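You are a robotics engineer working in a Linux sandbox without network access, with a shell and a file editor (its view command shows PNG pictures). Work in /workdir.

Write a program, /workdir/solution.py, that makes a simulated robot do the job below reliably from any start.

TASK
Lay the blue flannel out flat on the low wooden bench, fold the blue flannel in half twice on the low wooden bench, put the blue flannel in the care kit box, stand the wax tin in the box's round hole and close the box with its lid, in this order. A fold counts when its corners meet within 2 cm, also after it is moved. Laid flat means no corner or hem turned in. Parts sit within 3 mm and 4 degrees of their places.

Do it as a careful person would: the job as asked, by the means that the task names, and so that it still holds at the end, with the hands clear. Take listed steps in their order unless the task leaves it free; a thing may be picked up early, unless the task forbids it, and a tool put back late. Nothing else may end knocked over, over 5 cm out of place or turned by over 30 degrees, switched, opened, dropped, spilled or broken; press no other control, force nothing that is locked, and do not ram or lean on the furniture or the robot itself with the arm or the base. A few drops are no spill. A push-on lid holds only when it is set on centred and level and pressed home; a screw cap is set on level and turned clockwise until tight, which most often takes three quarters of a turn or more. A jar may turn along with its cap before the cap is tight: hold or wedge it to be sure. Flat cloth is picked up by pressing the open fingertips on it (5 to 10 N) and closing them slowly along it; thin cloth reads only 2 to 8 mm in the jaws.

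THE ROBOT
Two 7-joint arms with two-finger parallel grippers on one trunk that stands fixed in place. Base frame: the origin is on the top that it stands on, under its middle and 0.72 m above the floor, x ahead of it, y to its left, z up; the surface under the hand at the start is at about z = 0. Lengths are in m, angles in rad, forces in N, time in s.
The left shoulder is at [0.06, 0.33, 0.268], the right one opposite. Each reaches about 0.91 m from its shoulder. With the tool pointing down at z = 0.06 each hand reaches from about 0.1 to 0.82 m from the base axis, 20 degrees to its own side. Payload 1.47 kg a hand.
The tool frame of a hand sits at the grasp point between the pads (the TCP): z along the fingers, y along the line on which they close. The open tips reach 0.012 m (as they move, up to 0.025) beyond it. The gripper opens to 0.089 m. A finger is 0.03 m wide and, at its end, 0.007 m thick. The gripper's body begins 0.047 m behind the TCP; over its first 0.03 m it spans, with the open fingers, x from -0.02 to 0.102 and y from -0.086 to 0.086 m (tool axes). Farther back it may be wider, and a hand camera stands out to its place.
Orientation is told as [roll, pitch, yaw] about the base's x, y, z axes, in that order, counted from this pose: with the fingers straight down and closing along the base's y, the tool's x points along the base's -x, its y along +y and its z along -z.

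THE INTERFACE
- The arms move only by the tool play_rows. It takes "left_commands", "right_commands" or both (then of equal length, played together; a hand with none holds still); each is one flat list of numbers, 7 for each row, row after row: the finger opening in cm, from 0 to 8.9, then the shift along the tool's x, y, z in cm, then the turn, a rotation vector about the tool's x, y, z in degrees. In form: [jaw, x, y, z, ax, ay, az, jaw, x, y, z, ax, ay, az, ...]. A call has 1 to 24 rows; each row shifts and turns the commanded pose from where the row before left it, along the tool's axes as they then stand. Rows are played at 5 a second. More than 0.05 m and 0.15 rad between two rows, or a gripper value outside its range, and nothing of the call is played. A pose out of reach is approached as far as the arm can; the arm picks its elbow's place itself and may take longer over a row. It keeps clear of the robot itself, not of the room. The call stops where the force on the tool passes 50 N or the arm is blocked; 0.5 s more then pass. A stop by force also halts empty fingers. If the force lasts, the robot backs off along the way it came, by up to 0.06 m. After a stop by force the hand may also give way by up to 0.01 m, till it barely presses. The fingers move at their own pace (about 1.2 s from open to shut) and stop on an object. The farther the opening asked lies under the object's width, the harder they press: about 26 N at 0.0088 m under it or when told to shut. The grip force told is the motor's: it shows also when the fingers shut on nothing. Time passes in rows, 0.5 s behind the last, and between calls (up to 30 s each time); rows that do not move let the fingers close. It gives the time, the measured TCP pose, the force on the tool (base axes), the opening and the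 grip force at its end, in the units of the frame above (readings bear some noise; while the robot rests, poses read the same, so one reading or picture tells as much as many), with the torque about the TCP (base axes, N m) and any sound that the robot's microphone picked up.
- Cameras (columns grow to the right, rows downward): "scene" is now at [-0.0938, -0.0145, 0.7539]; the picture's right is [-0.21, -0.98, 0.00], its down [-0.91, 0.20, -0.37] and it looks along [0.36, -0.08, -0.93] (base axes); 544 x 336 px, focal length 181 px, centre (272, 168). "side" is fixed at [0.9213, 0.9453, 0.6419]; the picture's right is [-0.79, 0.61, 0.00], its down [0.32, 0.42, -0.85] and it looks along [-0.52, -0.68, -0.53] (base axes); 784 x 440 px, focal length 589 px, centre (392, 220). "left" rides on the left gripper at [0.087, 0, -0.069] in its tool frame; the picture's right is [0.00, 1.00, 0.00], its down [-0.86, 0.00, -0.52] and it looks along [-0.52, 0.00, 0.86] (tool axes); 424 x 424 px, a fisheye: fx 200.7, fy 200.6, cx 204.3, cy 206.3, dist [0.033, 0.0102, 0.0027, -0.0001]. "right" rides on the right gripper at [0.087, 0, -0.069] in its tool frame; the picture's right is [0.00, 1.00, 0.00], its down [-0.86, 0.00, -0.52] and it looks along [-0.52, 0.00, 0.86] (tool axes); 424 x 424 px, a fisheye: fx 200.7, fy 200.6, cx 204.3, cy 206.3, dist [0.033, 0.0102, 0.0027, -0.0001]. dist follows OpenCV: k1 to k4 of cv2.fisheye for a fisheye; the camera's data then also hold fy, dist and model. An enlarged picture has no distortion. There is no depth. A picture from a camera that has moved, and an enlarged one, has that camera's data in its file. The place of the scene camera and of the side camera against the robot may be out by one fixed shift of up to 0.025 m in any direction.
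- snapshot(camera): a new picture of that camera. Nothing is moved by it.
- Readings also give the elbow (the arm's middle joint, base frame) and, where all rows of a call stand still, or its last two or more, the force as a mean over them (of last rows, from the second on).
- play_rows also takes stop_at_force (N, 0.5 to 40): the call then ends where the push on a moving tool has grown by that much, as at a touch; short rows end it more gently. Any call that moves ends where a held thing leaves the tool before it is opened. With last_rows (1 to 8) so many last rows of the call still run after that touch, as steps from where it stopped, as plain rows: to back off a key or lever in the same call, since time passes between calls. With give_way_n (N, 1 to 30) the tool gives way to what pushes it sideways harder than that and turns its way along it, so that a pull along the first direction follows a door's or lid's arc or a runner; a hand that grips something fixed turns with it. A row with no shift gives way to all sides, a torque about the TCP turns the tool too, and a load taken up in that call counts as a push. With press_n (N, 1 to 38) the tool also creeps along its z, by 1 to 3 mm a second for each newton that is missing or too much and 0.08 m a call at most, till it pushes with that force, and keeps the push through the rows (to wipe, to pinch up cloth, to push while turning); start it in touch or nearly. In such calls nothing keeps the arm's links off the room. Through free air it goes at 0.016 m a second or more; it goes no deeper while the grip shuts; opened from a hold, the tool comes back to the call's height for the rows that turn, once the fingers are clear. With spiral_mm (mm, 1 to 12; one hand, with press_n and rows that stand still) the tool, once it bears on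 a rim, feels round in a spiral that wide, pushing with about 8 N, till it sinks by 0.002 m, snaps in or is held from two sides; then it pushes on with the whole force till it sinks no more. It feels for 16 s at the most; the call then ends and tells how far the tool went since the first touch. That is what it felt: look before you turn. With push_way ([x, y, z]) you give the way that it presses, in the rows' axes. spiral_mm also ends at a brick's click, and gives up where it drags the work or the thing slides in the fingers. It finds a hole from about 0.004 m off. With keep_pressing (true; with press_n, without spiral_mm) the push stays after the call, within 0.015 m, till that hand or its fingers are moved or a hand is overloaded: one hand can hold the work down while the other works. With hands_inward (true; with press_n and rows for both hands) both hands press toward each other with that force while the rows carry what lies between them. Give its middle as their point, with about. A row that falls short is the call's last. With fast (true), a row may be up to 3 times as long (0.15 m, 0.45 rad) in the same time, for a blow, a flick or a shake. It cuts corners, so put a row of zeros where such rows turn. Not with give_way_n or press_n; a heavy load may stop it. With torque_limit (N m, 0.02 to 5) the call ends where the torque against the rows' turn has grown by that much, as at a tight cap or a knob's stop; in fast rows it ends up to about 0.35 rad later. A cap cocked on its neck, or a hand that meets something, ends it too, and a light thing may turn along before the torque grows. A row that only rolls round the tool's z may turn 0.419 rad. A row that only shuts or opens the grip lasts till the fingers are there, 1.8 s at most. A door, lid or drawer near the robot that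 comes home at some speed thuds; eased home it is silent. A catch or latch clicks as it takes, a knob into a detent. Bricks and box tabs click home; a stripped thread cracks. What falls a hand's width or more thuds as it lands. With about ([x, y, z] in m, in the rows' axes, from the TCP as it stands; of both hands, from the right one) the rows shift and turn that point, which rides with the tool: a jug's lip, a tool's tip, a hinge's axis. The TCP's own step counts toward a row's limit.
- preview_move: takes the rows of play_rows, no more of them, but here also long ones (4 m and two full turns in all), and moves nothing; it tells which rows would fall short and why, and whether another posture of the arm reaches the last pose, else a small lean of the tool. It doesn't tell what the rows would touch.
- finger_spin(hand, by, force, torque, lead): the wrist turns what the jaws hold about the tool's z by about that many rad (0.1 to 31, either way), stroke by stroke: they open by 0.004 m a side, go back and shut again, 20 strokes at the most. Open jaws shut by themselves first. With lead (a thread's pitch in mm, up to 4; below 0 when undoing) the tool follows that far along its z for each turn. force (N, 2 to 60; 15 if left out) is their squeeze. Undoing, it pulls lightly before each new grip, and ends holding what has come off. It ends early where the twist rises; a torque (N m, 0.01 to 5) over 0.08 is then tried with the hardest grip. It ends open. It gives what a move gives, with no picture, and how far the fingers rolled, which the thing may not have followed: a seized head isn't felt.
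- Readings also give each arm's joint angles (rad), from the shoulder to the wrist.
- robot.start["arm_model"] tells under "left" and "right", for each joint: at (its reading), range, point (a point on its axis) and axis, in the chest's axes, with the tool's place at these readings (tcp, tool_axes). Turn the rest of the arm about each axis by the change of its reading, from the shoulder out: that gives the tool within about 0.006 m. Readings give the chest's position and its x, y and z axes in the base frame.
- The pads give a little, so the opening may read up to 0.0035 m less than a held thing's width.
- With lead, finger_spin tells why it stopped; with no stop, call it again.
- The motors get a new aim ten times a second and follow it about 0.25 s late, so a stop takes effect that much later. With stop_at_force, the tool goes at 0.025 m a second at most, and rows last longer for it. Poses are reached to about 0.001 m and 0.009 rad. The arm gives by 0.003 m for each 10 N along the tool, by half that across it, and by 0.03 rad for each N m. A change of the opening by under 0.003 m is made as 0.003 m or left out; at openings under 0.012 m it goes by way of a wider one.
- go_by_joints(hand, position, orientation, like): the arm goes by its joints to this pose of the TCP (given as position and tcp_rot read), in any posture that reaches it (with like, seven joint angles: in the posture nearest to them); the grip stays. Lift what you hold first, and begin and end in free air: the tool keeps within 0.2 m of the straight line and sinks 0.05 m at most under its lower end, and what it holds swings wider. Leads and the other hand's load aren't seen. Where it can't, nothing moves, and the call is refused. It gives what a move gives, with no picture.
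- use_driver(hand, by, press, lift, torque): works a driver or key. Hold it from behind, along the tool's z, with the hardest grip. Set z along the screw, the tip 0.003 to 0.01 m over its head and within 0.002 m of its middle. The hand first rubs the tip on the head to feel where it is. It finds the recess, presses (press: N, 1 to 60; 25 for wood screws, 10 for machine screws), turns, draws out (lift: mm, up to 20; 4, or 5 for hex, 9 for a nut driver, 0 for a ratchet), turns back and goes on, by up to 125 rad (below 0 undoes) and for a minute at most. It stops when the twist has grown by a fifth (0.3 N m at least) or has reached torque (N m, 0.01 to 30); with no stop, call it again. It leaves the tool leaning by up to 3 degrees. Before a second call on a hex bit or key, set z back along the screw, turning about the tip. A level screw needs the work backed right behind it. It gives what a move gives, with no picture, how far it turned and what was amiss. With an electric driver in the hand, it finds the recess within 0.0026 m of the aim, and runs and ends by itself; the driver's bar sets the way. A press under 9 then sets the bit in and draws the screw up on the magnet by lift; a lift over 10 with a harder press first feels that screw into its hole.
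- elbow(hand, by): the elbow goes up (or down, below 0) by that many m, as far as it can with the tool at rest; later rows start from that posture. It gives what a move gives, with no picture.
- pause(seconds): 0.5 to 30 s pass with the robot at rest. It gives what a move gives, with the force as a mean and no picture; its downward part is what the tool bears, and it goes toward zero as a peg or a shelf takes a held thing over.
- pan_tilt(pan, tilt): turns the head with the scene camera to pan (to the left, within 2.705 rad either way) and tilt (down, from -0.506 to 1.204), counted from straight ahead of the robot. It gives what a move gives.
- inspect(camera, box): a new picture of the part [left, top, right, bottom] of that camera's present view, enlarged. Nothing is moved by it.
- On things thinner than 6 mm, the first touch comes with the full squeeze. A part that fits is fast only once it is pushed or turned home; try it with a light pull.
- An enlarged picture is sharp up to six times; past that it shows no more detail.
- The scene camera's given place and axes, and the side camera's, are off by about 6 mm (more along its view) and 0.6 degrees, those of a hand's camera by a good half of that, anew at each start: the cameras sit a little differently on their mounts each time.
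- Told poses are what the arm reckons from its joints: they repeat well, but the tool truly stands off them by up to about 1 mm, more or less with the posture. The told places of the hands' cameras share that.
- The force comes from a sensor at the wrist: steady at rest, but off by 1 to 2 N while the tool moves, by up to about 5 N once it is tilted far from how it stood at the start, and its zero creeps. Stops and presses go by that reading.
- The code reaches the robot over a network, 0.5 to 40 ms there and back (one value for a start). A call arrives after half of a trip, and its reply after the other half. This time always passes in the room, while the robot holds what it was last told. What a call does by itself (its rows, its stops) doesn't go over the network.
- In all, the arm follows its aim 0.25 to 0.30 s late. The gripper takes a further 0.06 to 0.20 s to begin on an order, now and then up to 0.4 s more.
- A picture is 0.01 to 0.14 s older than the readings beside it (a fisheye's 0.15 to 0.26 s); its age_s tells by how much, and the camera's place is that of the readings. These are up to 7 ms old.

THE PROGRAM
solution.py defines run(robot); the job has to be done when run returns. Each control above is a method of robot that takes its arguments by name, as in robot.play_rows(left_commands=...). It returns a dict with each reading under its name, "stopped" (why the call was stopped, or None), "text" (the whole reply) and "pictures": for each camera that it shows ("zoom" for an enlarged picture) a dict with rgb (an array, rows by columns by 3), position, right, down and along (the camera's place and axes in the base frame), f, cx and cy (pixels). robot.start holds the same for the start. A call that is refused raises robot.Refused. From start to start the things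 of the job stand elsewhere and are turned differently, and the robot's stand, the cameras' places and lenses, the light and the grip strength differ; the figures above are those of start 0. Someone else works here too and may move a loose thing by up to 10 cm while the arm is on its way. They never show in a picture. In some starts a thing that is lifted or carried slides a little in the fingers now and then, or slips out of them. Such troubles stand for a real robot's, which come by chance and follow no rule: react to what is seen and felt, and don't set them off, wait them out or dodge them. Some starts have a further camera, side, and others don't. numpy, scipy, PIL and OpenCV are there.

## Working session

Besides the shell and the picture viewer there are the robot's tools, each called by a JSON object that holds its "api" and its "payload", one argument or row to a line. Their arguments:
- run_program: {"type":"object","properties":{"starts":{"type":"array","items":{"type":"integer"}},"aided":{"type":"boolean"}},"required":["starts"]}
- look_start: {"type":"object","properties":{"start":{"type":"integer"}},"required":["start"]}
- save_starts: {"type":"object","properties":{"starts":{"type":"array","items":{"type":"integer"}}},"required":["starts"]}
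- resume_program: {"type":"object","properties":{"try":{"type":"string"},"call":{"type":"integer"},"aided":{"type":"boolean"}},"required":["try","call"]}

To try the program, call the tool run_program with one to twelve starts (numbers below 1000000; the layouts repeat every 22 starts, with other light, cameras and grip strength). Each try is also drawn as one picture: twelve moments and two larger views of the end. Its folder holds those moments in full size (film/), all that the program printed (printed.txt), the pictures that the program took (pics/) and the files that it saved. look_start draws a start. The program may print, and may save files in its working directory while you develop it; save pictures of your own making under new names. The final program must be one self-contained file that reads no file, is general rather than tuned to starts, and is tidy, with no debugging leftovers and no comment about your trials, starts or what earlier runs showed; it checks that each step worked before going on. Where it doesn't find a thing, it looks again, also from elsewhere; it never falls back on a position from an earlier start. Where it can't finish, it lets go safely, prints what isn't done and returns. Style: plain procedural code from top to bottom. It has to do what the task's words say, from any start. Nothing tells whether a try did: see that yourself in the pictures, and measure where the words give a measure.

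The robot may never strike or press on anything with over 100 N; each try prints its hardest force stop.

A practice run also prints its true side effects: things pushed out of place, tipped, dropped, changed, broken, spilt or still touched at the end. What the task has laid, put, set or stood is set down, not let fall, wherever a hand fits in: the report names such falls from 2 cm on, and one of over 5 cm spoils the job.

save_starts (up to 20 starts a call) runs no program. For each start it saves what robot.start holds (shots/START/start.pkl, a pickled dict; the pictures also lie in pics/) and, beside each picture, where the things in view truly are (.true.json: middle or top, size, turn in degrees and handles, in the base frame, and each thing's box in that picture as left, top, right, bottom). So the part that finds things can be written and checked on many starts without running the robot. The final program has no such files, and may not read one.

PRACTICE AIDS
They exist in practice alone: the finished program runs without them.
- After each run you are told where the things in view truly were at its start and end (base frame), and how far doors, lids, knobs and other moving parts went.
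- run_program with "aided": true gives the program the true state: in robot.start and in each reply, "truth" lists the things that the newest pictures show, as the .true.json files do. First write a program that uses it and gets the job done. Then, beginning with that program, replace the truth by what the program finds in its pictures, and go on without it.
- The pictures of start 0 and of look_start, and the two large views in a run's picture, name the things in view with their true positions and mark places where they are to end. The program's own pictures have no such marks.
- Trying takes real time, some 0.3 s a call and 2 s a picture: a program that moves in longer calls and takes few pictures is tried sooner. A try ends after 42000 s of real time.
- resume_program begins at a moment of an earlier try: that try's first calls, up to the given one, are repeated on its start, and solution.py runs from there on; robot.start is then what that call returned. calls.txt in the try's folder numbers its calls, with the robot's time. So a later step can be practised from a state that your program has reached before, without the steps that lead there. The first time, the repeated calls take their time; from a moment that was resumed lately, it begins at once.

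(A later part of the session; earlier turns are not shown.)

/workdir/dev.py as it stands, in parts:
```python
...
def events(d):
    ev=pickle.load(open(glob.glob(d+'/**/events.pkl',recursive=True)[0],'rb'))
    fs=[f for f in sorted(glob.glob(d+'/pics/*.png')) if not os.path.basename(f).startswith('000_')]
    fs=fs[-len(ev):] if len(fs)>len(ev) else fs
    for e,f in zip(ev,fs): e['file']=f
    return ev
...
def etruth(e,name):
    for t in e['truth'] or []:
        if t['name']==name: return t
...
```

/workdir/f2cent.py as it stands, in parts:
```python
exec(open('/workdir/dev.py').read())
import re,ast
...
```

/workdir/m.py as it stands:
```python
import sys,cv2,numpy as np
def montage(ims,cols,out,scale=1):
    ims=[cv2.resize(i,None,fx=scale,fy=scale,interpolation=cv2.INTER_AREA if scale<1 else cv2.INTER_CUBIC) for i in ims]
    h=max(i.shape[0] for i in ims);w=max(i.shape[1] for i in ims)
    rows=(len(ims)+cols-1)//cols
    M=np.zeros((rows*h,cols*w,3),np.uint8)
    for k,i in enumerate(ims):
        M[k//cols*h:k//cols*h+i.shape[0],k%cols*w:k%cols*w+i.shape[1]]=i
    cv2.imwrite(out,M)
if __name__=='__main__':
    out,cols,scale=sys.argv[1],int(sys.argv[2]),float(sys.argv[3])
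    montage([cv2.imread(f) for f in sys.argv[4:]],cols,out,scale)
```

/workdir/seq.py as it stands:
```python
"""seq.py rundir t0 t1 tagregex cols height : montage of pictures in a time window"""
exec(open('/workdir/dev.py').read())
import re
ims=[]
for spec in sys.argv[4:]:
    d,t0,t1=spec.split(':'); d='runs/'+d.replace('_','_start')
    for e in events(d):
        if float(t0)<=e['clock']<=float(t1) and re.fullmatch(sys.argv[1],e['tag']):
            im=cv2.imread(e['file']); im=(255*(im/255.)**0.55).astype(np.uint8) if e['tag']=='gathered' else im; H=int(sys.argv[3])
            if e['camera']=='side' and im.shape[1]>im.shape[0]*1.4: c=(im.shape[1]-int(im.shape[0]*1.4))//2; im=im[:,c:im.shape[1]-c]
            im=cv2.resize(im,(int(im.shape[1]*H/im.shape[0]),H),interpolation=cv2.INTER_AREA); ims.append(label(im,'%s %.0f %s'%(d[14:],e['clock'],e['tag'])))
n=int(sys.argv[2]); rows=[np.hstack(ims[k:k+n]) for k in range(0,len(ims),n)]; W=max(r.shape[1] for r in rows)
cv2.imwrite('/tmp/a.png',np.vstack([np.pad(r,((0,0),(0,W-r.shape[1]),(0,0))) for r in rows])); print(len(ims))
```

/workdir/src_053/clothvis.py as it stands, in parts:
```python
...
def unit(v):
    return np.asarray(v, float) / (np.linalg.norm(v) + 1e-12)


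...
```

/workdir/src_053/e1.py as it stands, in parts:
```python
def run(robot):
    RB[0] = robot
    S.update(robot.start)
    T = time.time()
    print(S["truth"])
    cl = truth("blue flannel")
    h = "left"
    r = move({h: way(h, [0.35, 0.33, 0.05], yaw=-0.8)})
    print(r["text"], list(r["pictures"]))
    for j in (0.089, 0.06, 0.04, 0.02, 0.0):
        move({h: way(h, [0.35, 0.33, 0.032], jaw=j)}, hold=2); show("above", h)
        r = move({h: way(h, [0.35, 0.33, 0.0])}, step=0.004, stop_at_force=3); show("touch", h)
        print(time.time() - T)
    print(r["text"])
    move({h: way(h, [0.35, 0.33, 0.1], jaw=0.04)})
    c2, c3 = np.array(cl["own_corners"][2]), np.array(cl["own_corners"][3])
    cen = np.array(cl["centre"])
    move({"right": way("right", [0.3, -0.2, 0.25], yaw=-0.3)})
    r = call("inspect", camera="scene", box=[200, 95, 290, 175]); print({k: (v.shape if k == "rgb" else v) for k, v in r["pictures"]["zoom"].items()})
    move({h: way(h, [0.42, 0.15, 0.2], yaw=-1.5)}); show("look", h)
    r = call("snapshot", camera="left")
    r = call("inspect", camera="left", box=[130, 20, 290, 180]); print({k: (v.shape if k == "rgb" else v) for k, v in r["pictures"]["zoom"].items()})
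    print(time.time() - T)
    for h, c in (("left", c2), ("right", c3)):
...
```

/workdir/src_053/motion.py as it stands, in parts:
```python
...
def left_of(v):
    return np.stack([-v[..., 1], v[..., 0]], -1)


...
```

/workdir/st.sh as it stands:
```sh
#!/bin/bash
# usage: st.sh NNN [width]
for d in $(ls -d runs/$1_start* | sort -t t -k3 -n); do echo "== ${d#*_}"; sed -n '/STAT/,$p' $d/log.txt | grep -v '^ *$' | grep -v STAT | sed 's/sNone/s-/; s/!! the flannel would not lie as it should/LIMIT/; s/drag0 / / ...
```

```bash
cd /workdir; ./st.sh 053 220
```

```text
== start26
 variant 1 @24
 31s s- a0.30 [101 109] o0.30 z57: (l2* r3) (60,52)z0.0 l2.7 (60,60)z-0.2 r2.7 span257 
 107s s- a0.97 D22/17 [278 284 285 291] o0.96 z15: hem0 304 lx:40/rx:37 
 127s s0 a1.00 D21/19 [286 289 294 295] o0.99 z7: diag 13 in45 pull10.6 
 147s s0 a1.00 D-2/-3 [289 293 294 295] o0.99 z7: way-52 turn-7 tip0.35 l2.7/r2.7 sym-130,-132,126,130 l2.7/r2.7 
 186s s1 a0.52 [1 4] o0.51 z11: hem l way8 turn-30 tip0.55 r4.3 l4.9 sym129,-117,-119,122 l4.1/r4.1 
 236s s2 a0.28 [27] o0.27 z26: 0(9 1 z1) 1(8 -9 z1) 2(-14 6 z1) 3(-3 2 z7) dress5  F-0.5 
 250s s2 a0.28 [27] o0.27 z25: 0(8 1 z1) 1(8 -10 z1) 2(-14 5 z1) 3(-2 3 z5) l4.1 l3.5 l3.5 
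 280s s2 a0.26 [20] o0.27 z35: 0(8 2 z7) 1(8 -8 z6) 2(-7 4 z9) 3(-9 2 z11) dress4  F-0.8 LIMIT
== start27
 variant 1 @24
 32s s- a0.28 [ 76 111] o0.28 z54: (l2* r3)drag35 tease r3(60,32):46 
 68s s- a0.33 [110 131 167 201] o0.32 z47: (l2* r3) (56,52)z-0.3 l2.9 (60,48)z-0.1 r3.5 span251 
 140s s- a0.97 D36/34 [262 275 281 289] o0.95 z16: hem0 301 lx:59/rx:59 
 161s s- a0.99 D35/35 [271 289 289 291] o0.97 z11: hem1 291 l2:0/rx:30 
 184s s- a1.01 D19/21 [278 290 297 298] o0.99 z13: hem2 299 l1:26/r0:0 
 205s s- a1.01 D17/16 [278 291 298 299] o0.99 z13: hem0 298 lx:27/rx:27 
 225s s- a1.01 D17/15 [279 292 296 299] o1.00 z13: (l1* r0) (60,60)z0.5 l3.2 (60,60)z0.5 r2.9 span267 LIMIT
== start28
 variant 2 @25
 32s s- a0.35 [ 89 111] o0.35 z52: (l2* rx)drag192 tease l2(60,30):70 
 61s s- a0.32 [ 89 111] o0.32 z54: (l2* rx)drag139 tease l2(28,52):70 
 89s s- a0.37 [102 104] o0.37 z48: (l2* rx)drag120 (32,60)z-0.4 l3.6 (lx* r3) (40,60)z0.2 r2.3 span251 
 171s s- a0.81 [190 280 285 291] o0.79 z24: (l1* r0) (60,60)z0.2 l3.6 (60,60)z0.1 r2.6 span251 
 244s s- a0.97 D26/18 [263 283 291 294] o0.96 z19: hem0 298 lx:28/rx:53 
 264s s0 a1.00 D11/10 [289 290 293 294] o1.00 z10: diag 13 in45 pull7.7 LIMIT
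== start29
 variant 0 @23
 30s s- a0.29 [ 73 106] o0.28 z55: (l2* r3) tease l2(60,30):70 
 58s s- a0.36 [ 88 105] o0.36 z50: (l2* r3) (60,40)z0.0 l2.4 (60,60)z0.1 r2.8 span257 
 123s s- a0.98 D25/17 [278 281 287 290] o0.96 z14: hem0 304 lx:40/rx:40 
 144s s0 a1.00 D12/13 [286 288 294 296] o0.98 z7: diag 13 in45 pull8.8 
 164s s0 a1.02 D-1/1 [291 293 296 296] o1.00 z7: way-57 turn-15 tip0.35 l3.2/r2.8 sym-129,-130,126,133 l2.8/r2.8 
 203s s1 a0.53 [1 3] o0.52 z7: hem l way11 turn-22 tip0.55 r4.4 l2.4 sym145,-142,-133,134 l4.4 sym132,-130,-119,121 l4.4/r4.4 
 262s s- a0.29 [31] o0.28 z31: 0(13 -2 z2) 1(10 -10 z1) 2(-16 6 z5) 3(-6 6 z7) askew0.0/1.1 peel-175/95 skim l2.4/r3.6 span103 LIMIT refused
== start30
 variant 2 @22
 29s s- a0.33 [ 95 110] o0.33 z54: (l2* r3) tease l2(60,30):59 
 57s s- a0.37 [108 115] o0.38 z52: (l2* r3) (60,38)z0.3 l2.8 (60,60)z-0.1 r3.2 span250 
 129s s- a0.84 [223 265 275 288] o0.83 z27: hem0 287 lx:92/rx:40 
 152s s- a0.98 D28/22 [278 290 290 293] o0.97 z13: hem1 289 l1:8/r0:31 
 172s s0 a1.00 D20/14 [289 291 292 294] o0.99 z10: diag 13 in45 pull9.0 
 192s s0 a1.00 D4/-2 [290 292 293 293] o0.99 z10: way-52 turn-15 tip0.35 l2.4/r2.8 sym-131,-132,129,128 l2.4/r2.8 
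 231s s1 a0.52 [ 6 12] o0.51 z13: hem l way8 turn-30 tip0.55 r2.8 l2.8 sym137,-147,-134,129 l4.0 sym119,-133,-118,110 l4.0/r2.8 
 285s s- a0.27 [40] o0.27 z24: 0(3 3 z1) 1(18 -11 z5) 2(-16 8 z2) 3(-5 0 z14) askew0.0/1.1 peel-176/92 skim l2.4/r3.2 span88 LIMIT
== start31
 variant 2 @22
 30s s- a0.30 [ 95 109] o0.30 z62: (l2* r3)drag23 tease l2(38,34):70 
 58s s- a0.36 [106 108] o0.36 z47: (l2* r3) (60,56)z0.0 l2.8 (60,60)z0.1 r2.4 span257 
 127s s- a0.98 D23/21 [279 286 287 292] o0.97 z10: hem0 299 lx:19/rx:22 
 149s s0 a1.00 D22/20 [288 288 294 296] o0.99 z7: diag 13 in45 pull11.0 
 169s s0 a1.01 D2/1 [290 294 295 296] o1.00 z7: way-53 turn-15 tip0.35 l2.8/r2.4 sym-130,-129,128,130 l2.8/r2.4 
 209s s1 a0.52 [1 6] o0.51 z11: hem l way6 turn-30 tip0.55 r4.0 l4.4 sym135,-131,-131,133 l4.4/r4.0 
 260s s2 a0.28 [17] o0.27 z22: 0(5 1 z2) 1(4 -7 z1) 2(-8 5 z1) 3(-1 1 z7) dress5  F0.0 
 274s s2 a0.28 [18] o0.27 z20: 0(5 1 z2) 1(4 -8 z1) 2(-9 5 z1) 3(-0 2 z5) l8.0 l4.0 l4.0 
 300s s2 a0.26 [12] o0.25 z19: 0(2 1 z9) 1(1 -4 z7) 2(-4 6 z6) 3(1 -3 z13) dress5  F-0.2 LIMIT
== start32
 variant 0 @24
 30s s- a0.33 [ 96 108] o0.32 z53: (l2 r3*) tease l2(42,36):70 tease r3(60,44):70 share0.50 
 72s s- a0.35 [110 115] o0.35 z49: (l2* r3) tease l2(28,48):56 
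 99s s- a0.34 [111 111] o0.34 z47: (l2* r3) (46,48)z0.1 l9.3 (60,44)z-0.1 r2.9 span262 
 169s s- a0.90 D29/30 [251 289 292 294] o0.89 z30: hem0 296 lx:64/rx:55 
 190s s- a0.97 D18/19 [274 289 292 294] o0.96 z16: hem1 277 l2:0/rx:39 
 212s s0 a1.00 D9/10 [289 294 294 296] o0.99 z8: diag 13 in45 pull7.7 
 233s s0 a1.01 D-3/-1 [294 294 294 296] o1.00 z8: way-58 turn-15 tip0.35 l2.9/r2.9 sym-128,-132,128,132 l2.9/r2.9 
 272s s1 a0.52 [2 2] o0.51 z12: hem l way2 turn-30 tip0.55 r3.2 l2.9 sym145,-145,-131,132 l3.5 sym131,-131,-119,117 l3.5/r3.2 
 326s s- a0.28 [34] o0.27 z29: 0(12 -1 z2) 1(12 -7 z1) 2(-17 8 z7) 3(-6 -0 z8) askew0.0/1.1 peel175/94 skim l3.2/r6.4 skim r2.9 span90 LIMIT
== start33
 variant 0 @28
 34s s- a0.30 [ 78 107] o0.30 z55: (l2* r3) tease l2(60,32):70 
 63s s- a0.38 [102 106] o0.39 z47: (l2* r3) (60,60)z-0.6 l2.7 (60,60)z0.1 r2.7 span262 
 136s s- a0.96 D15/12 [276 285 286 294] o0.94 z15: hem0 306 lx:41/rx:34 
 156s s0 a0.99 D12/11 [287 288 294 295] o0.98 z7: diag 13 in45 pull8.0 
 176s s0 a1.01 D1/1 [290 294 296 296] o1.00 z7: way-58 turn-15 tip0.35 l2.7/r2.7 sym-130,-130,127,131 l2.7/r2.7 
 215s s1 a0.52 [2 4] o0.51 z10: hem l way10 turn-22 tip0.55 r4.4 l2.7 sym143,-140,-134,134 l4.4 sym131,-124,-115,120 l4.4/r4.4 
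 275s s- a0.28 [33] o0.28 z30: 0(14 -4 z2) 1(10 -10 z1) 2(-18 7 z2) 3(-5 6 z6) askew0.0/1.1 peel-176/94 skim l2.7/r3.6 span90 LIMIT
== start34
 variant 2 @25
 34s s- a0.34 [102 114] o0.34 z51: (l2 r3*) tease l2(60,32):70 tease r3(60,38):70 share0.41 
 69s s- a0.37 [113 118] o0.35 z52: (l2* r3) (48,36)z0.4 l2.8 (60,60)z-0.4 r2.4 span260 
 139s s- a0.97 D26/27 [281 282 290 290] o0.95 z16: hem0 286 lx:36/rx:23 
 160s s0 a1.00 D23/24 [285 291 292 294] o0.99 z7: diag 13 in45 pull12.3 
 180s s0 a1.02 D0/2 [293 293 294 297] o0.99 z6: diag 13 in45 pull5.0 
 199s s0 a1.02 D-1/-1 [291 293 294 297] o0.99 z6: way-58 turn-15 tip0.35 l2.8/r2.8 sym-130,-132,127,133 l2.8/r2.8 
 239s s1 a0.53 [4 7] o0.51 z12: hem l way10 turn-22 tip0.55 r2.8 l3.8 sym135,-129,-119,132 l3.8/r2.8 
 288s s- a0.28 [27] o0.27 z25: 0(8 -2 z2) 1(5 -6 z1) 2(-16 9 z5) 3(3 -1 z7) askew0.0/1.1 peel-174/105 skim l2.8/r6.3 skim r0.0 skim r1.8 skim r3.5 !! stopped in row 7 (right hand): the held thing left the tool;  LIMIT
== start35
 variant 1 @25
 32s s- a0.29 [ 97 117] o0.28 z55: (l2* r3)drag39 tease l2(60,24):70 tease r3(60,44):70 share0.65 
 66s s- a0.36 [108 125 143 206] o0.36 z56: (l2* r3) (48,58)z0.6 l2.9 (60,60)z0.0 r2.9 span262 
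 134s s- a0.95 D17/12 [266 276 290 296] o0.92 z16: hem0 306 lx:47/rx:47 
 155s s0 a0.99 D11/11 [287 287 293 294] o0.98 z7: diag 13 in45 pull7.9 
 174s s0 a1.01 D-1/-0 [290 295 295 295] o1.00 z6: way-56 turn-15 tip0.35 l2.9/r2.9 sym-131,-128,126,131 l2.9/r2.9 
 215s s1 a0.52 [2 4] o0.51 z10: hem l way12 turn-22 tip0.55 r3.6 l5.6 sym134,-133,-132,130 l5.2/r3.2 
 258s s2 a0.27 [16] o0.27 z16: 0(4 4 z2) 1(5 -7 z1) 2(-10 -1 z1) 3(0 4 z6) dress5  F0.2 
 271s s2 a0.27 [16] o0.27 z16: 0(5 4 z2) 1(5 -7 z1) 2(-10 -1 z1) 3(-0 5 z5) l10.1 l3.2 l4.0 
 299s s2 a0.27 [20] o0.27 z29: 0(7 4 z8) 1(6 -5 z7) 2(-2 -4 z6) 3(-11 5 z11) dress4  F0.1 LIMIT
== start36
 variant 2 @25
 31s s- a0.34 [104 117] o0.34 z57: (l2* rx)drag216 (60,60)z-0.5 l2.9 (lx* r3) (60,60)z0.4 r2.9 span257 
 125s s- a0.97 D15/12 [272 282 291 292] o0.94 z15: hem0 307 lx:45/rx:36 
 145s s0 a1.00 D10/10 [289 290 293 294] o0.98 z6: diag 13 in45 pull7.8 
 165s s0 a1.02 D-2/-2 [289 294 295 296] o1.00 z6: way-51 turn-7 tip0.35 l3.2/r2.9 sym-129,-129,127,132 l2.9/r2.9 
 205s s1 a0.52 [2 4] o0.51 z10: hem l way3 turn-38 tip0.55 r3.6 l4.0 sym134,-131,-117,132 l4.0/r3.2 
 247s s- a0.28 [45] o0.27 z25: 0(11 1 z1) 1(11 -12 z1) 2(-29 10 z4) 3(6 0 z4) askew0.0/1.1 peel180/101 skim l2.3/r4.0 span97 LIMIT
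== start37
 variant 2 @25
 32s s- a0.30 [ 81 108] o0.29 z58: (l2* rx)drag219 tease l2(60,20):70 
 60s s- a0.35 [ 94 107] o0.35 z45: (l2* rx)drag206 tease l2(60,16):70 
 87s s- a0.40 [110 122 180 204] o0.40 z37: (l2* rx)drag220 (60,58)z0.3 l2.9 (lx* r3) (60,60)z-0.2 r2.9 span257 
 177s s- a0.97 D19/16 [279 284 291 291] o0.97 z12: hem0 300 lx:40/rx:29 
 197s s0 a1.00 D18/16 [289 290 293 295] o0.99 z6: diag 13 in45 pull9.6 
 217s s0 a1.01 D-0/-2 [290 293 294 294] o1.00 z7: way-65 turn-22 tip0.35 l3.2/r2.9 sym-130,-131,126,130 l2.9/r2.9 
 257s s1 a0.52 [2 4] o0.52 z11: hem l way9 turn-15 tip0.55 r4.7 l4.3 sym135,-129,-117,132 l4.0/r4.3 
 308s s- a0.28 [29] o0.28 z22: 0(7 1 z2) 1(6 -9 z1) 2(-15 10 z6) 3(2 -2 z8) askew0.0/1.1 peel-173/107 skim l5.8/r6.5 skim l6.1/r4.0 skim l2.5 span103 !! the right hand fell short LIMIT
```

```bash
cd /workdir && python3 seq.py 'take.*|gathered|fold top' 8 200 053_26:190:236 053_31:215:260 053_35:220:258 053_34:240:288 053_36:210:247 053_37:260:308 053_29:205:262 053_33:220:275 053_32:275:326 053_30:235:285
```

```text
38
```

View /tmp/a.png

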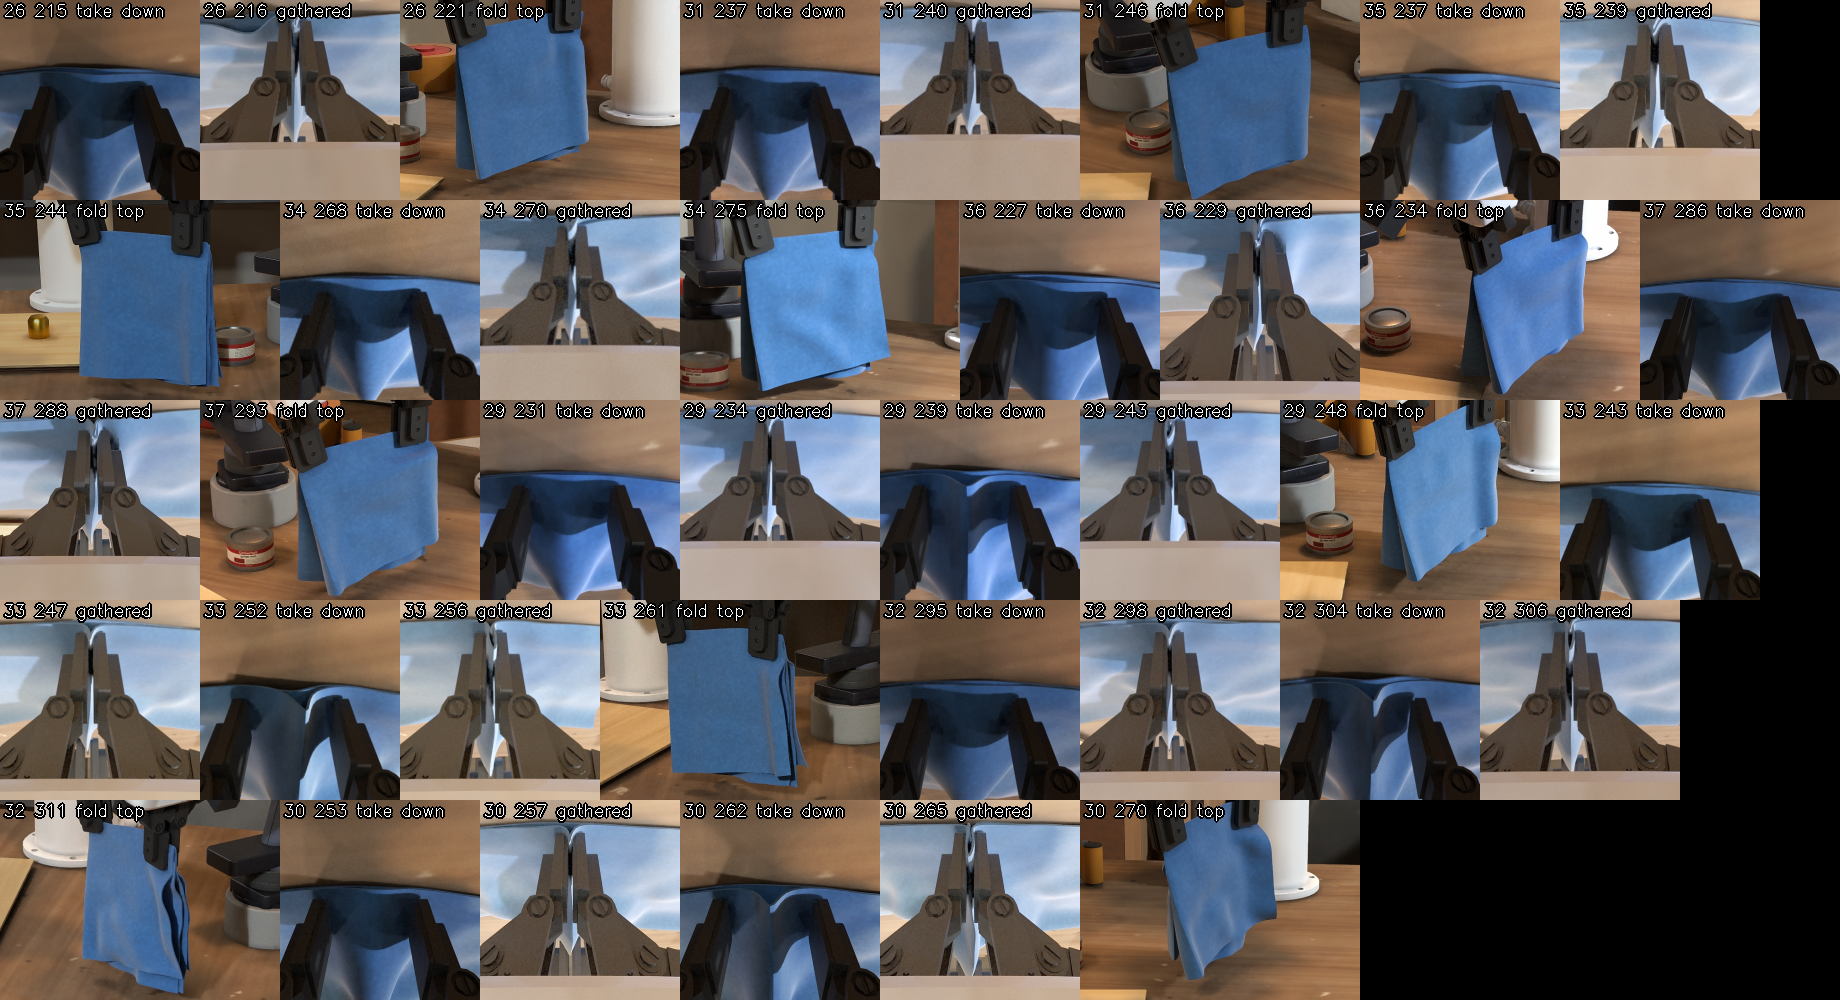

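```bash
cd /workdir && cat > tentd.py <<'EOF'
exec(open('/workdir/dev.py').read())
for spec in sys.argv[1:]:
    d='runs/'+spec.replace('_','_start'); print(spec); base=None
    ev=events(d); idx=[i for i,e in enumerate(ev) if e['tag'].startswith('take')]
    if not idx: continue
    z=[e for e in ev[:idx[0]] if e['tag']=='zoom'][-1]; b=np.array(etruth(z,'blue flannel')['own_corners'])[:,:2]
    u=unit(b[0]+b[3]-b[1]-b[2]); v=left_of(u); c=np.array(etruth(z,'blue flannel')['centre'][:2]); v*=np.sign(v@(b.mean(0)-c))
    for e in ev[idx[0]:]:
        if e['tag'].startswith('take') or e['tag']=='gathered':
            t=etruth(e,'blue flannel')
            if not t: continue
            q=np.array(t['own_corners']); dq=(q[:,:2]-b)*1000
            print('  %.0f %-14s'%(e['clock'],e['tag']),'in',np.round(dq@u*[-1,1,1,-1]).astype(int),'out',np.round(dq@v).astype(int),'z',np.round(q[:,2]*1000).astype(int),'top',t['top_z'])
EOF
python3 tentd.py 051_13 052_13 053_26 053_31 053_35 053_34 053_36 053_37 053_29 053_33 053_32 053_30
```

```text
051_13
  236 take tent 1    in [1 1 1 1] out [-14  -9 -10 -16] z [1 1 1 3] top 0.02
  237 take tent 20   in [-1  1  2  0] out [-13 -10 -11 -15] z [1 1 1 3] top 0.035
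  238 take tent 35   in [2 2 2 3] out [-18 -12 -13 -20] z [1 1 1 3] top 0.053
  239 take tent 50   in [3 6 5 4] out [-21 -17 -17 -22] z [1 1 1 3] top 0.067
  248 gathered       in [23 24 25 26] out [-11  -8  -6 -13] z [1 1 1 3] top 0.066
  253 gathered       in [ 30 263 256   9] out [ 2  3 13 -9] z [28 31 43 32] top 0.177
052_13
  236 take tent 1    in [ 1  0 -1  1] out [-13 -12 -13 -13] z [1 1 1 3] top 0.021
  237 take tent 15   in [ 1  0 -1  1] out [-12 -12 -13 -13] z [1 1 1 3] top 0.031
  238 take tent 30   in [4 0 1 3] out [-15 -14 -14 -16] z [1 1 1 3] top 0.048
  241 take down      in [4 0 1 4] out [-15 -14 -14 -17] z [1 1 1 3] top 0.048
  254 gathered       in [16 12 12 20] out [-5 -5 -6 -7] z [1 1 1 3] top 0.048
  259 gathered       in [ 16 279 273  -4] out [ 8  4 -7  8] z [16 17 18 25] top 0.169
053_26
  215 take down      in [-1  6  6  1] out [-15 -17 -17 -17] z [1 1 1 3] top 0.052
  216 gathered       in [18 32 31 25] out [-5 -2  1 -7] z [1 1 1 3] top 0.051
053_31
  237 take down      in [-1  3  3  0] out [-14 -13 -14 -15] z [1 1 1 3] top 0.043
  240 gathered       in [14 15 18 15] out [-1 -3 -2 -3] z [1 1 1 3] top 0.043
053_35
  237 take down      in [-1  6  7  0] out [-16 -16 -17 -17] z [1 1 1 3] top 0.052
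  239 gathered       in [12 15 17 16] out [ -7 -10 -11  -8] z [1 1 1 4] top 0.052
053_34
  268 take down      in [-1  5  3  0] out [-15 -15 -17 -17] z [1 1 2 4] top 0.043
  270 gathered       in [13 18 28 16] out [-2 -2  4 -3] z [1 1 2 4] top 0.043
053_36
  227 take down      in [-1  5  5 -1] out [-14 -17 -18 -17] z [1 1 2 2] top 0.045
  229 gathered       in [12 18 31 15] out [-3 -5  6 -5] z [1 1 1 3] top 0.046
053_37
  286 take down      in [0 4 4 1] out [-15 -19 -20 -16] z [1 1 2 3] top 0.045
  288 gathered       in [13 20 33 14] out [-3 -1 10 -5] z [1 1 1 3] top 0.045
053_29
  231 take down      in [-1  4  6 -2] out [-15 -16 -18 -16] z [1 1 2 2] top 0.043
  234 gathered       in [ 2  6 17 13] out [-14 -15  -8  -8] z [1 1 1 1] top 0.044
  239 take down      in [ 1  4 14  6] out [-20 -20 -13 -18] z [1 1 1 2] top 0.06
  243 gathered       in [15 18 31 26] out [-12 -12  -4  -6] z [1 1 1 1] top 0.06
053_33
  243 take down      in [-2  4  5 -1] out [-15 -16 -18 -17] z [1 1 2 3] top 0.043
  247 gathered       in [ 5  6 15 14] out [-10 -15 -11  -6] z [1 1 1 1] top 0.043
  252 take down      in [ 5  4 13 14] out [-14 -20 -14  -9] z [1 1 1 1] top 0.059
  256 gathered       in [17 22 34 28] out [ -8 -12  -5  -4] z [1 1 1 2] top 0.059
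053_32
  295 take down      in [-1  3  4  0] out [-15 -17 -18 -17] z [1 1 3 4] top 0.043
  298 gathered       in [ 2  5 18 14] out [-13 -16  -4 -10] z [1 1 2 4] top 0.043
  304 take down      in [ 3  3 13 14] out [-17 -20 -11 -13] z [1 1 3 3] top 0.06
  306 gathered       in [16 19 30 29] out [-10 -13  -3  -6] z [1 1 3 4] top 0.06
053_30
  253 take down      in [2 1 3 4] out [-17 -24 -26 -18] z [ 1  1  3 12] top 0.048
  257 gathered       in [ 7  1 16 13] out [-12 -24 -11 -10] z [ 1  1  3 11] top 0.048
  262 take down      in [ 5  0 15 11] out [-21 -29 -15 -18] z [ 1  1  4 11] top 0.063
  265 gathered       in [26 15 32 31] out [ -5 -15  -3  -4] z [ 1  1  4 11] top 0.063
```

```bash
cd /workdir && cat f2data.py | head -60; for r in $(ls runs | cut -d_ -f1 | sort -u | awk '$1>=27'); do d=$(ls -d runs/${r}_* | head -1); n=$(ls -d runs/${r}_* | wc -l); echo "== $r ($n)"; grep -n "hem_hand: pose\|grips = side_by_side\|grips\[hem_hand\] =" $d/solution.py | grep -v "def \|second_room\|middle + SIDE" | cut -c1-220; done
```

```text
exec(open('/workdir/dev.py').read())
import re,ast
rows=[]
for d in sorted(glob.glob('runs/0[234]*_start*'),key=lambda d:(d[5:8],int(d.split('start')[1]))):
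    if not os.path.exists(d+'/log.txt'): continue
    txt=open(d+'/log.txt').read(); b=re.search(r"'bias1': (-?[\d.]+)",txt)
    stat=txt[txt.find('STAT'):]
    flat=None; cur=None; way=None; n=0; turn=0
    for l in txt[:txt.find('STAT')].split('\n'):
        m=re.search(r'landing \[.*\] way (-?\d+) turn (-?\d+)',l)
        if m:
            way=heading(np.radians(float(m[1]))); turn=np.radians(float(m[2]))
            if cur is not None and 'way2' not in cur: cur['way2']=way
            continue
        m=re.search(r'\] seen (\w+) true (\[\[.*\]\])',l)
        if m:
            oc=np.array(ast.literal_eval(m[2]))
            if cur is not None:
                if cur['w']:
                    cur['res']=1000*np.linalg.norm(oc[:,None]-oc[None],axis=-1).max(); cur['oc']=oc; rows.append(cur)
                cur=None
            if m[1]=='0': flat=oc
            elif m[1]=='1' and flat is not None and way is not None:
                w0=np.array([[np.cos(turn),np.sin(turn)],[-np.sin(turn),np.cos(turn)]])@way
                low=np.argsort(-flat[:,:2]@w0)[:2]; up=np.argsort(flat[:,:2]@w0)[:2]
                n+=1
                cur=dict(d=d[5:],n=n,t=float(l[1:7]),b=b[1] if b else '-',prot=1000*(oc[up,:2].mean(0)-oc[low,:2].mean(0))@way,low=low,up=up,w=[],way1=way,before=oc); flat=None
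            continue
        m=re.search(r'\] bite (left|right) \[(.*?)\].* w ([\d.]+)',l)
        if m and cur is not None: cur['w'].append((m[1][0],1000*float(m[3]),np.array(m[2].split(),float)))
pickle.dump(rows,open('/tmp/f2rows.pkl','wb'))
for r in rows:
    hem=min(r['w'][:2],key=lambda x:x[2][:2]@r['way1'])[0]
    ws=[x for x in r['w'] if x[0]==hem]
    ins=1000*(ws[0][2][:2]-r['before'][r['up'],:2].mean(0))@r['way1']
    print(r['d'],r['n'],'b',r['b'],'prot %3.0f'%r['prot'],'in %3.0f'%ins,hem,' '.join('%.1f'%x[1] for x in ws),'| res %.0f'%r['res'])
== 027 (1)
== 028 (12)
== 029 (12)
== 030 (1)
== 031 (1)
== 032 (12)
== 033 (12)
== 034 (1)
1946:    grips = side_by_side(ends, unit(ends["left"] - ends["right"]))
== 035 (1)
1939:    grips = side_by_side(ends, unit(ends["left"] - ends["right"]))
1943:    grips[hem_hand] = changed(flat, xy=hem + (0.015 * np.cos(lean) - V["depth"]) * across, z=0.0025 + 0.015 * np.sin(lean), toward=lean * across)
== 036 (1)
1939:    grips = side_by_side(ends, unit(ends["left"] - ends["right"]))
1943:    grips[hem_hand] = changed(flat, xy=hem + (0.015 * np.cos(lean) - V["depth"]) * across, z=0.0025 + 0.015 * np.sin(lean), toward=lean * across)
== 037 (12)
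1691:    grips = {hem_hand: pose(hem - 0.003 * across, 0.008, angle_of(-across), V["opens"][0]),
== 038 (12)
1725:    grips = {hem_hand: pose(hem - 0.003 * across, 0.008, angle_of(-across), V["opens"][0]),
== 039 (12)
1765:    grips = {hem_hand: pose(hem - 0.003 * across, 0.008, angle_of(-across), 0.045),
== 040 (12)
1769:    grips = {hem_hand: pose(hem - 0.003 * across, 0.008, angle_of(-across), 0.045),
== 041 (1)
== 042 (1)
== 043 (12)
1774:    grips = {hem_hand: pose(hem - 0.003 * across, 0.008, angle_of(-across), 0.045),
== 044 (12)
1793:    grips = {hem_hand: pose(hem - 0.003 * across, 0.008, angle_of(-across), 0.045),
== 045 (12)
1840:    grips = {hem_hand: pose(hem - 0.003 * across, 0.008, angle_of(-across), 0.045),
2142:            grips = {hem_hand: pose(hem - inset * across, 0.008, angle_of(-across), opening),
== 046 (12)
1841:    grips = {hem_hand: pose(hem - 0.01 * across, 0.008, angle_of(-across), V["g"]),
== 047 (12)
1868:    grips = {hem_hand: pose(hem - V["in"] * across, 0.008, angle_of(-across), 0.045),
== 048 (12)
1872:    grips = {hem_hand: pose(hem - (V["in"] + 0.015 * np.cos(V["roll"])) * across, 0.012, angle_of(-across), 0.045, V["roll"] * across),
== 049 (1)
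== 050 (1)
== 051 (1)
1872:    grips = {hem_hand: pose(hem - (V["in"] + 0.015 * np.cos(V["roll"])) * across, 0.012, angle_of(-across), 0.045, V["roll"] * across),
2177:    grips = {hem_hand: pose(hem - V["in"] * across, 0.012, angle_of(-across), 0.045, V["after"] * across),
== 052 (1)
1872:    grips = {hem_hand: pose(hem - (V["in"] + 0.015 * np.cos(V["roll"])) * across, 0.012, angle_of(-across), 0.045, V["roll"] * across),
2177:    grips = {hem_hand: pose(hem - V["in"] * across, 0.012, angle_of(-across), 0.045, V["after"] * across),
== 053 (12)
1873:    grips = {hem_hand: pose(hem - V["in"] * across, 0.012, angle_of(-across), 0.045, 0.05 * across),
```

```bash
cd /workdir && for r in 028 029 032 033; do d=$(ls -d runs/${r}_* | head -1); echo "=== $r"; sed -n '/^def fold_second/,/^def /p' $d/solution.py | head -16 | cut -c1-200; sed -n '/^def side_by_side/,/^def /p' $d/solution.py | head -6| cut -c1-200; sed -n '/^def take_double/,/^def /p' $d/solution.py | head -14| cut -c1-200; done; python3 f2data.py | grep '^0[23][2389]' | head -60
```

```text
=== 028
def fold_second(view, first_way):
    """Folds the doubled flannel. The hands lean outward, so that the pads' outer corners bear on the crease and on the hems."""
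    crease, hem = (edge_toward(view, sign * first_way)[0] for sign in (1, -1))
    hem_hand = "left" if hem[1] > crease[1] else "right"
    ends = {hem_hand: hem, other(hem_hand): crease}
    across = unit(ends["left"] - ends["right"])
    way = -left_of(across)
    grips = {hand: pose(ends[hand] - 0.017 * sign * across, 0.012, angle_of(-sign * across), 0.08, 0.25 * sign * across) for hand, sign in zip(HANDS, (1, -1))}
    fold(grips, lambda grips: gather(grips, hem_hand), (crease + hem) / 2 - 0.01 * way, way, V["land2"])
    return way


def into_box(view, first_way, second_way):
=== 029
def fold_second(view):
    crease, hem = (edge_toward(view, sign * AT["creases"][0])[0] for sign in (1, -1))
    middle, across = (crease + hem) / 2, unit(hem - crease)
    hem_hand = "left" if second_room(middle, across) > second_room(middle, -across) else "right"
    ends = {hem_hand: hem, other(hem_hand): crease}
    fold(side_by_side(ends, unit(ends["left"] - ends["right"])), lambda grips: gather(grips, hem_hand), V["land2"], before_box, AT["creases"][:1])


def into_box(view):
def side_by_side(ends, across):
    """The grips for the second fold, at the two long edges of the doubled flannel. The hands turn their cameras away from
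    each other and lean outward, so that the pads' outer corners bear on the edges."""
    return {hand: pose(ends[hand] - 0.017 * sign * across, 0.012, angle_of(-sign * across), 0.08, 0.25 * sign * across) for hand, sign in zip(HANDS, (1, -1))}


=== 032
def fold_second(view, failures):
    crease, hem = (edge_toward(view, sign * AT["creases"][0])[0] for sign in (1, -1))
    middle, across = (crease + hem) / 2, unit(hem - crease)
    hem_hand = "left" if second_room(middle, across) > second_room(middle, -across) else "right"
    ends = {hem_hand: hem, other(hem_hand): crease}
    opening = V["openings"][failures % 3]
    STAT.append("hem %s open%.0f" % (hem_hand[0], 1000 * opening))
    fold(side_by_side(ends, unit(ends["left"] - ends["right"]), opening), hem_hand, (0.0034, 0.0062), 0.55, before_box, AT["creases"][:1])


def into_box(view):
def side_by_side(ends, across, opening=0.06):
    """The grips for the second fold, at the two long edges of the doubled flannel. The hands turn their cameras away from
    each other and lean outward, so that the pads' outer corners bear on the edges."""
    return {hand: pose(ends[hand] - 0.017 * sign * across, 0.012, angle_of(-sign * across), opening, 0.25 * sign * across) for hand, sign in zip(HANDS, (1, -1))}


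=== 033
def fold_second(view):
    crease, hem = (edge_toward(view, sign * AT["creases"][0])[0] for sign in (1, -1))
    middle, across = (crease + hem) / 2, unit(hem - crease)
    hem_hand = "left" if second_room(middle, across) > second_room(middle, -across) else "right"
    ends = {hem_hand: hem, other(hem_hand): crease}
    STAT.append("hem %s" % hem_hand[0])
    if V["lab"]:
        return lab_gathers(view, hem_hand, across)
    fold(side_by_side(ends, unit(ends["left"] - ends["right"])), lambda grips: take_double(grips, hem_hand), 0.0034, 0.55, before_box, AT["creases"][:1])


def lab_gathers(view, hem_hand, across):
def side_by_side(ends, across):
    """The grips for the second fold, at the two long edges of the doubled flannel. The hands turn their cameras away from
    each other and lean outward, so that the pads' outer corners bear on the edges."""
    return {hand: pose(ends[hand] - 0.017 * sign * across, 0.012, angle_of(-sign * across), 0.045, 0.25 * sign * across) for hand, sign in zip(HANDS, (1, -1))}


def take_double(grips, hem_hand):
    """Gathers both layers; a bite that is too thin holds only one, and one that is too thick is wedged and won't hold."""
    for n in V["order"]:
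        opening = gather_double(grips, hem_hand, n)
        if 0.0034 < width(hem_hand) < 0.0068 and width(other(hem_hand)) > 0.003:
            return
        let_go(HANDS, opening, 7)
    raise Trouble("the fingers got a poor bite")


def fold_first(view):
029_start6 1 b - prot  -5 in  18 l 10.7 9.5 2.7 | res 81
032_start5 1 b - prot  -1 in  16 l 78.7 | res 288
033_start0 1 b - prot -22 in  18 l 2.9 2.6 3.5 2.9 | res 288
033_start1 1 b - prot  -2 in  20 l 3.5 11.2 2.9 0.0 3.2 | res 283
033_start2 1 b - prot  -5 in  18 l 3.5 2.8 | res 110
033_start4 1 b - prot  -2 in  17 l 2.3 3.2 2.9 10.7 | res 299
033_start5 1 b - prot  -1 in  18 l 11.5 4.8 4.5 9.9 | res 291
033_start6 1 b - prot  -2 in  16 l 6.0 4.0 | res 13
033_start7 1 b - prot  -1 in  16 l 4.0 11.6 2.3 7.3 3.6 | res 286
033_start9 1 b - prot  -0 in  20 l 2.3 5.2 11.3 3.2 | res 278
038_start4 1 b 0.0 prot  -3 in   3 l 12.5 4.9 4.9 | res 31
038_start12 1 b 0.0 prot  -2 in   2 l 4.0 4.0 | res 28
038_start13 1 b 0.0 prot  -3 in   0 l 4.4 4.4 4.4 | res 15
038_start14 1 b 0.0 prot  -1 in  -1 l 12.5 4.9 4.9 | res 28
038_start18 1 b 0.0 prot  -2 in   1 l 4.7 4.7 | res 56
038_start19 1 b 0.0 prot  -1 in  -1 l 4.4 4.0 | res 20
038_start20 1 b 0.0 prot  -4 in   2 l 3.9 3.9 | res 16
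039_start2 1 b 0.0 prot  -1 in   0 l 5.3 5.3 | res 11
039_start3 1 b 0.0 prot  -1 in  -2 l 2.9 3.6 3.6 | res 43
039_start6 1 b 0.0 prot  -3 in   1 l 2.5 4.0 4.0 | res 35
039_start9 1 b 0.0 prot  -1 in   2 l 5.2 5.2 | res 12
039_start10 1 b 0.0 prot  -6 in   1 l 4.4 4.0 | res 8
039_start13 1 b 0.0 prot  -3 in   1 l 4.4 4.4 | res 11
039_start16 1 b 0.0 prot   3 in  -3 l 4.5 4.5 | res 21
039_start17 1 b 0.0 prot  -0 in  -2 l 2.3 4.3 4.3 | res 32
039_start18 1 b 0.0 prot  -2 in  -3 l 2.8 4.0 4.0 | res 76
039_start19 1 b 0.0 prot  -4 in   0 l 3.2 4.8 4.4 | res 10
039_start21 1 b 0.0 prot  -2 in  -1 l 3.2 12.0 3.6 3.6 | res 12
```

```bash
cd /workdir && python3 seq.py 'take.*|gathered' 9 200 048_1:220:260 048_4:218:260 048_9:215:250 048_13:215:255 048_19:190:230 048_8:215:260 048_11:215:258 048_16:228:310
```

```text
44
```

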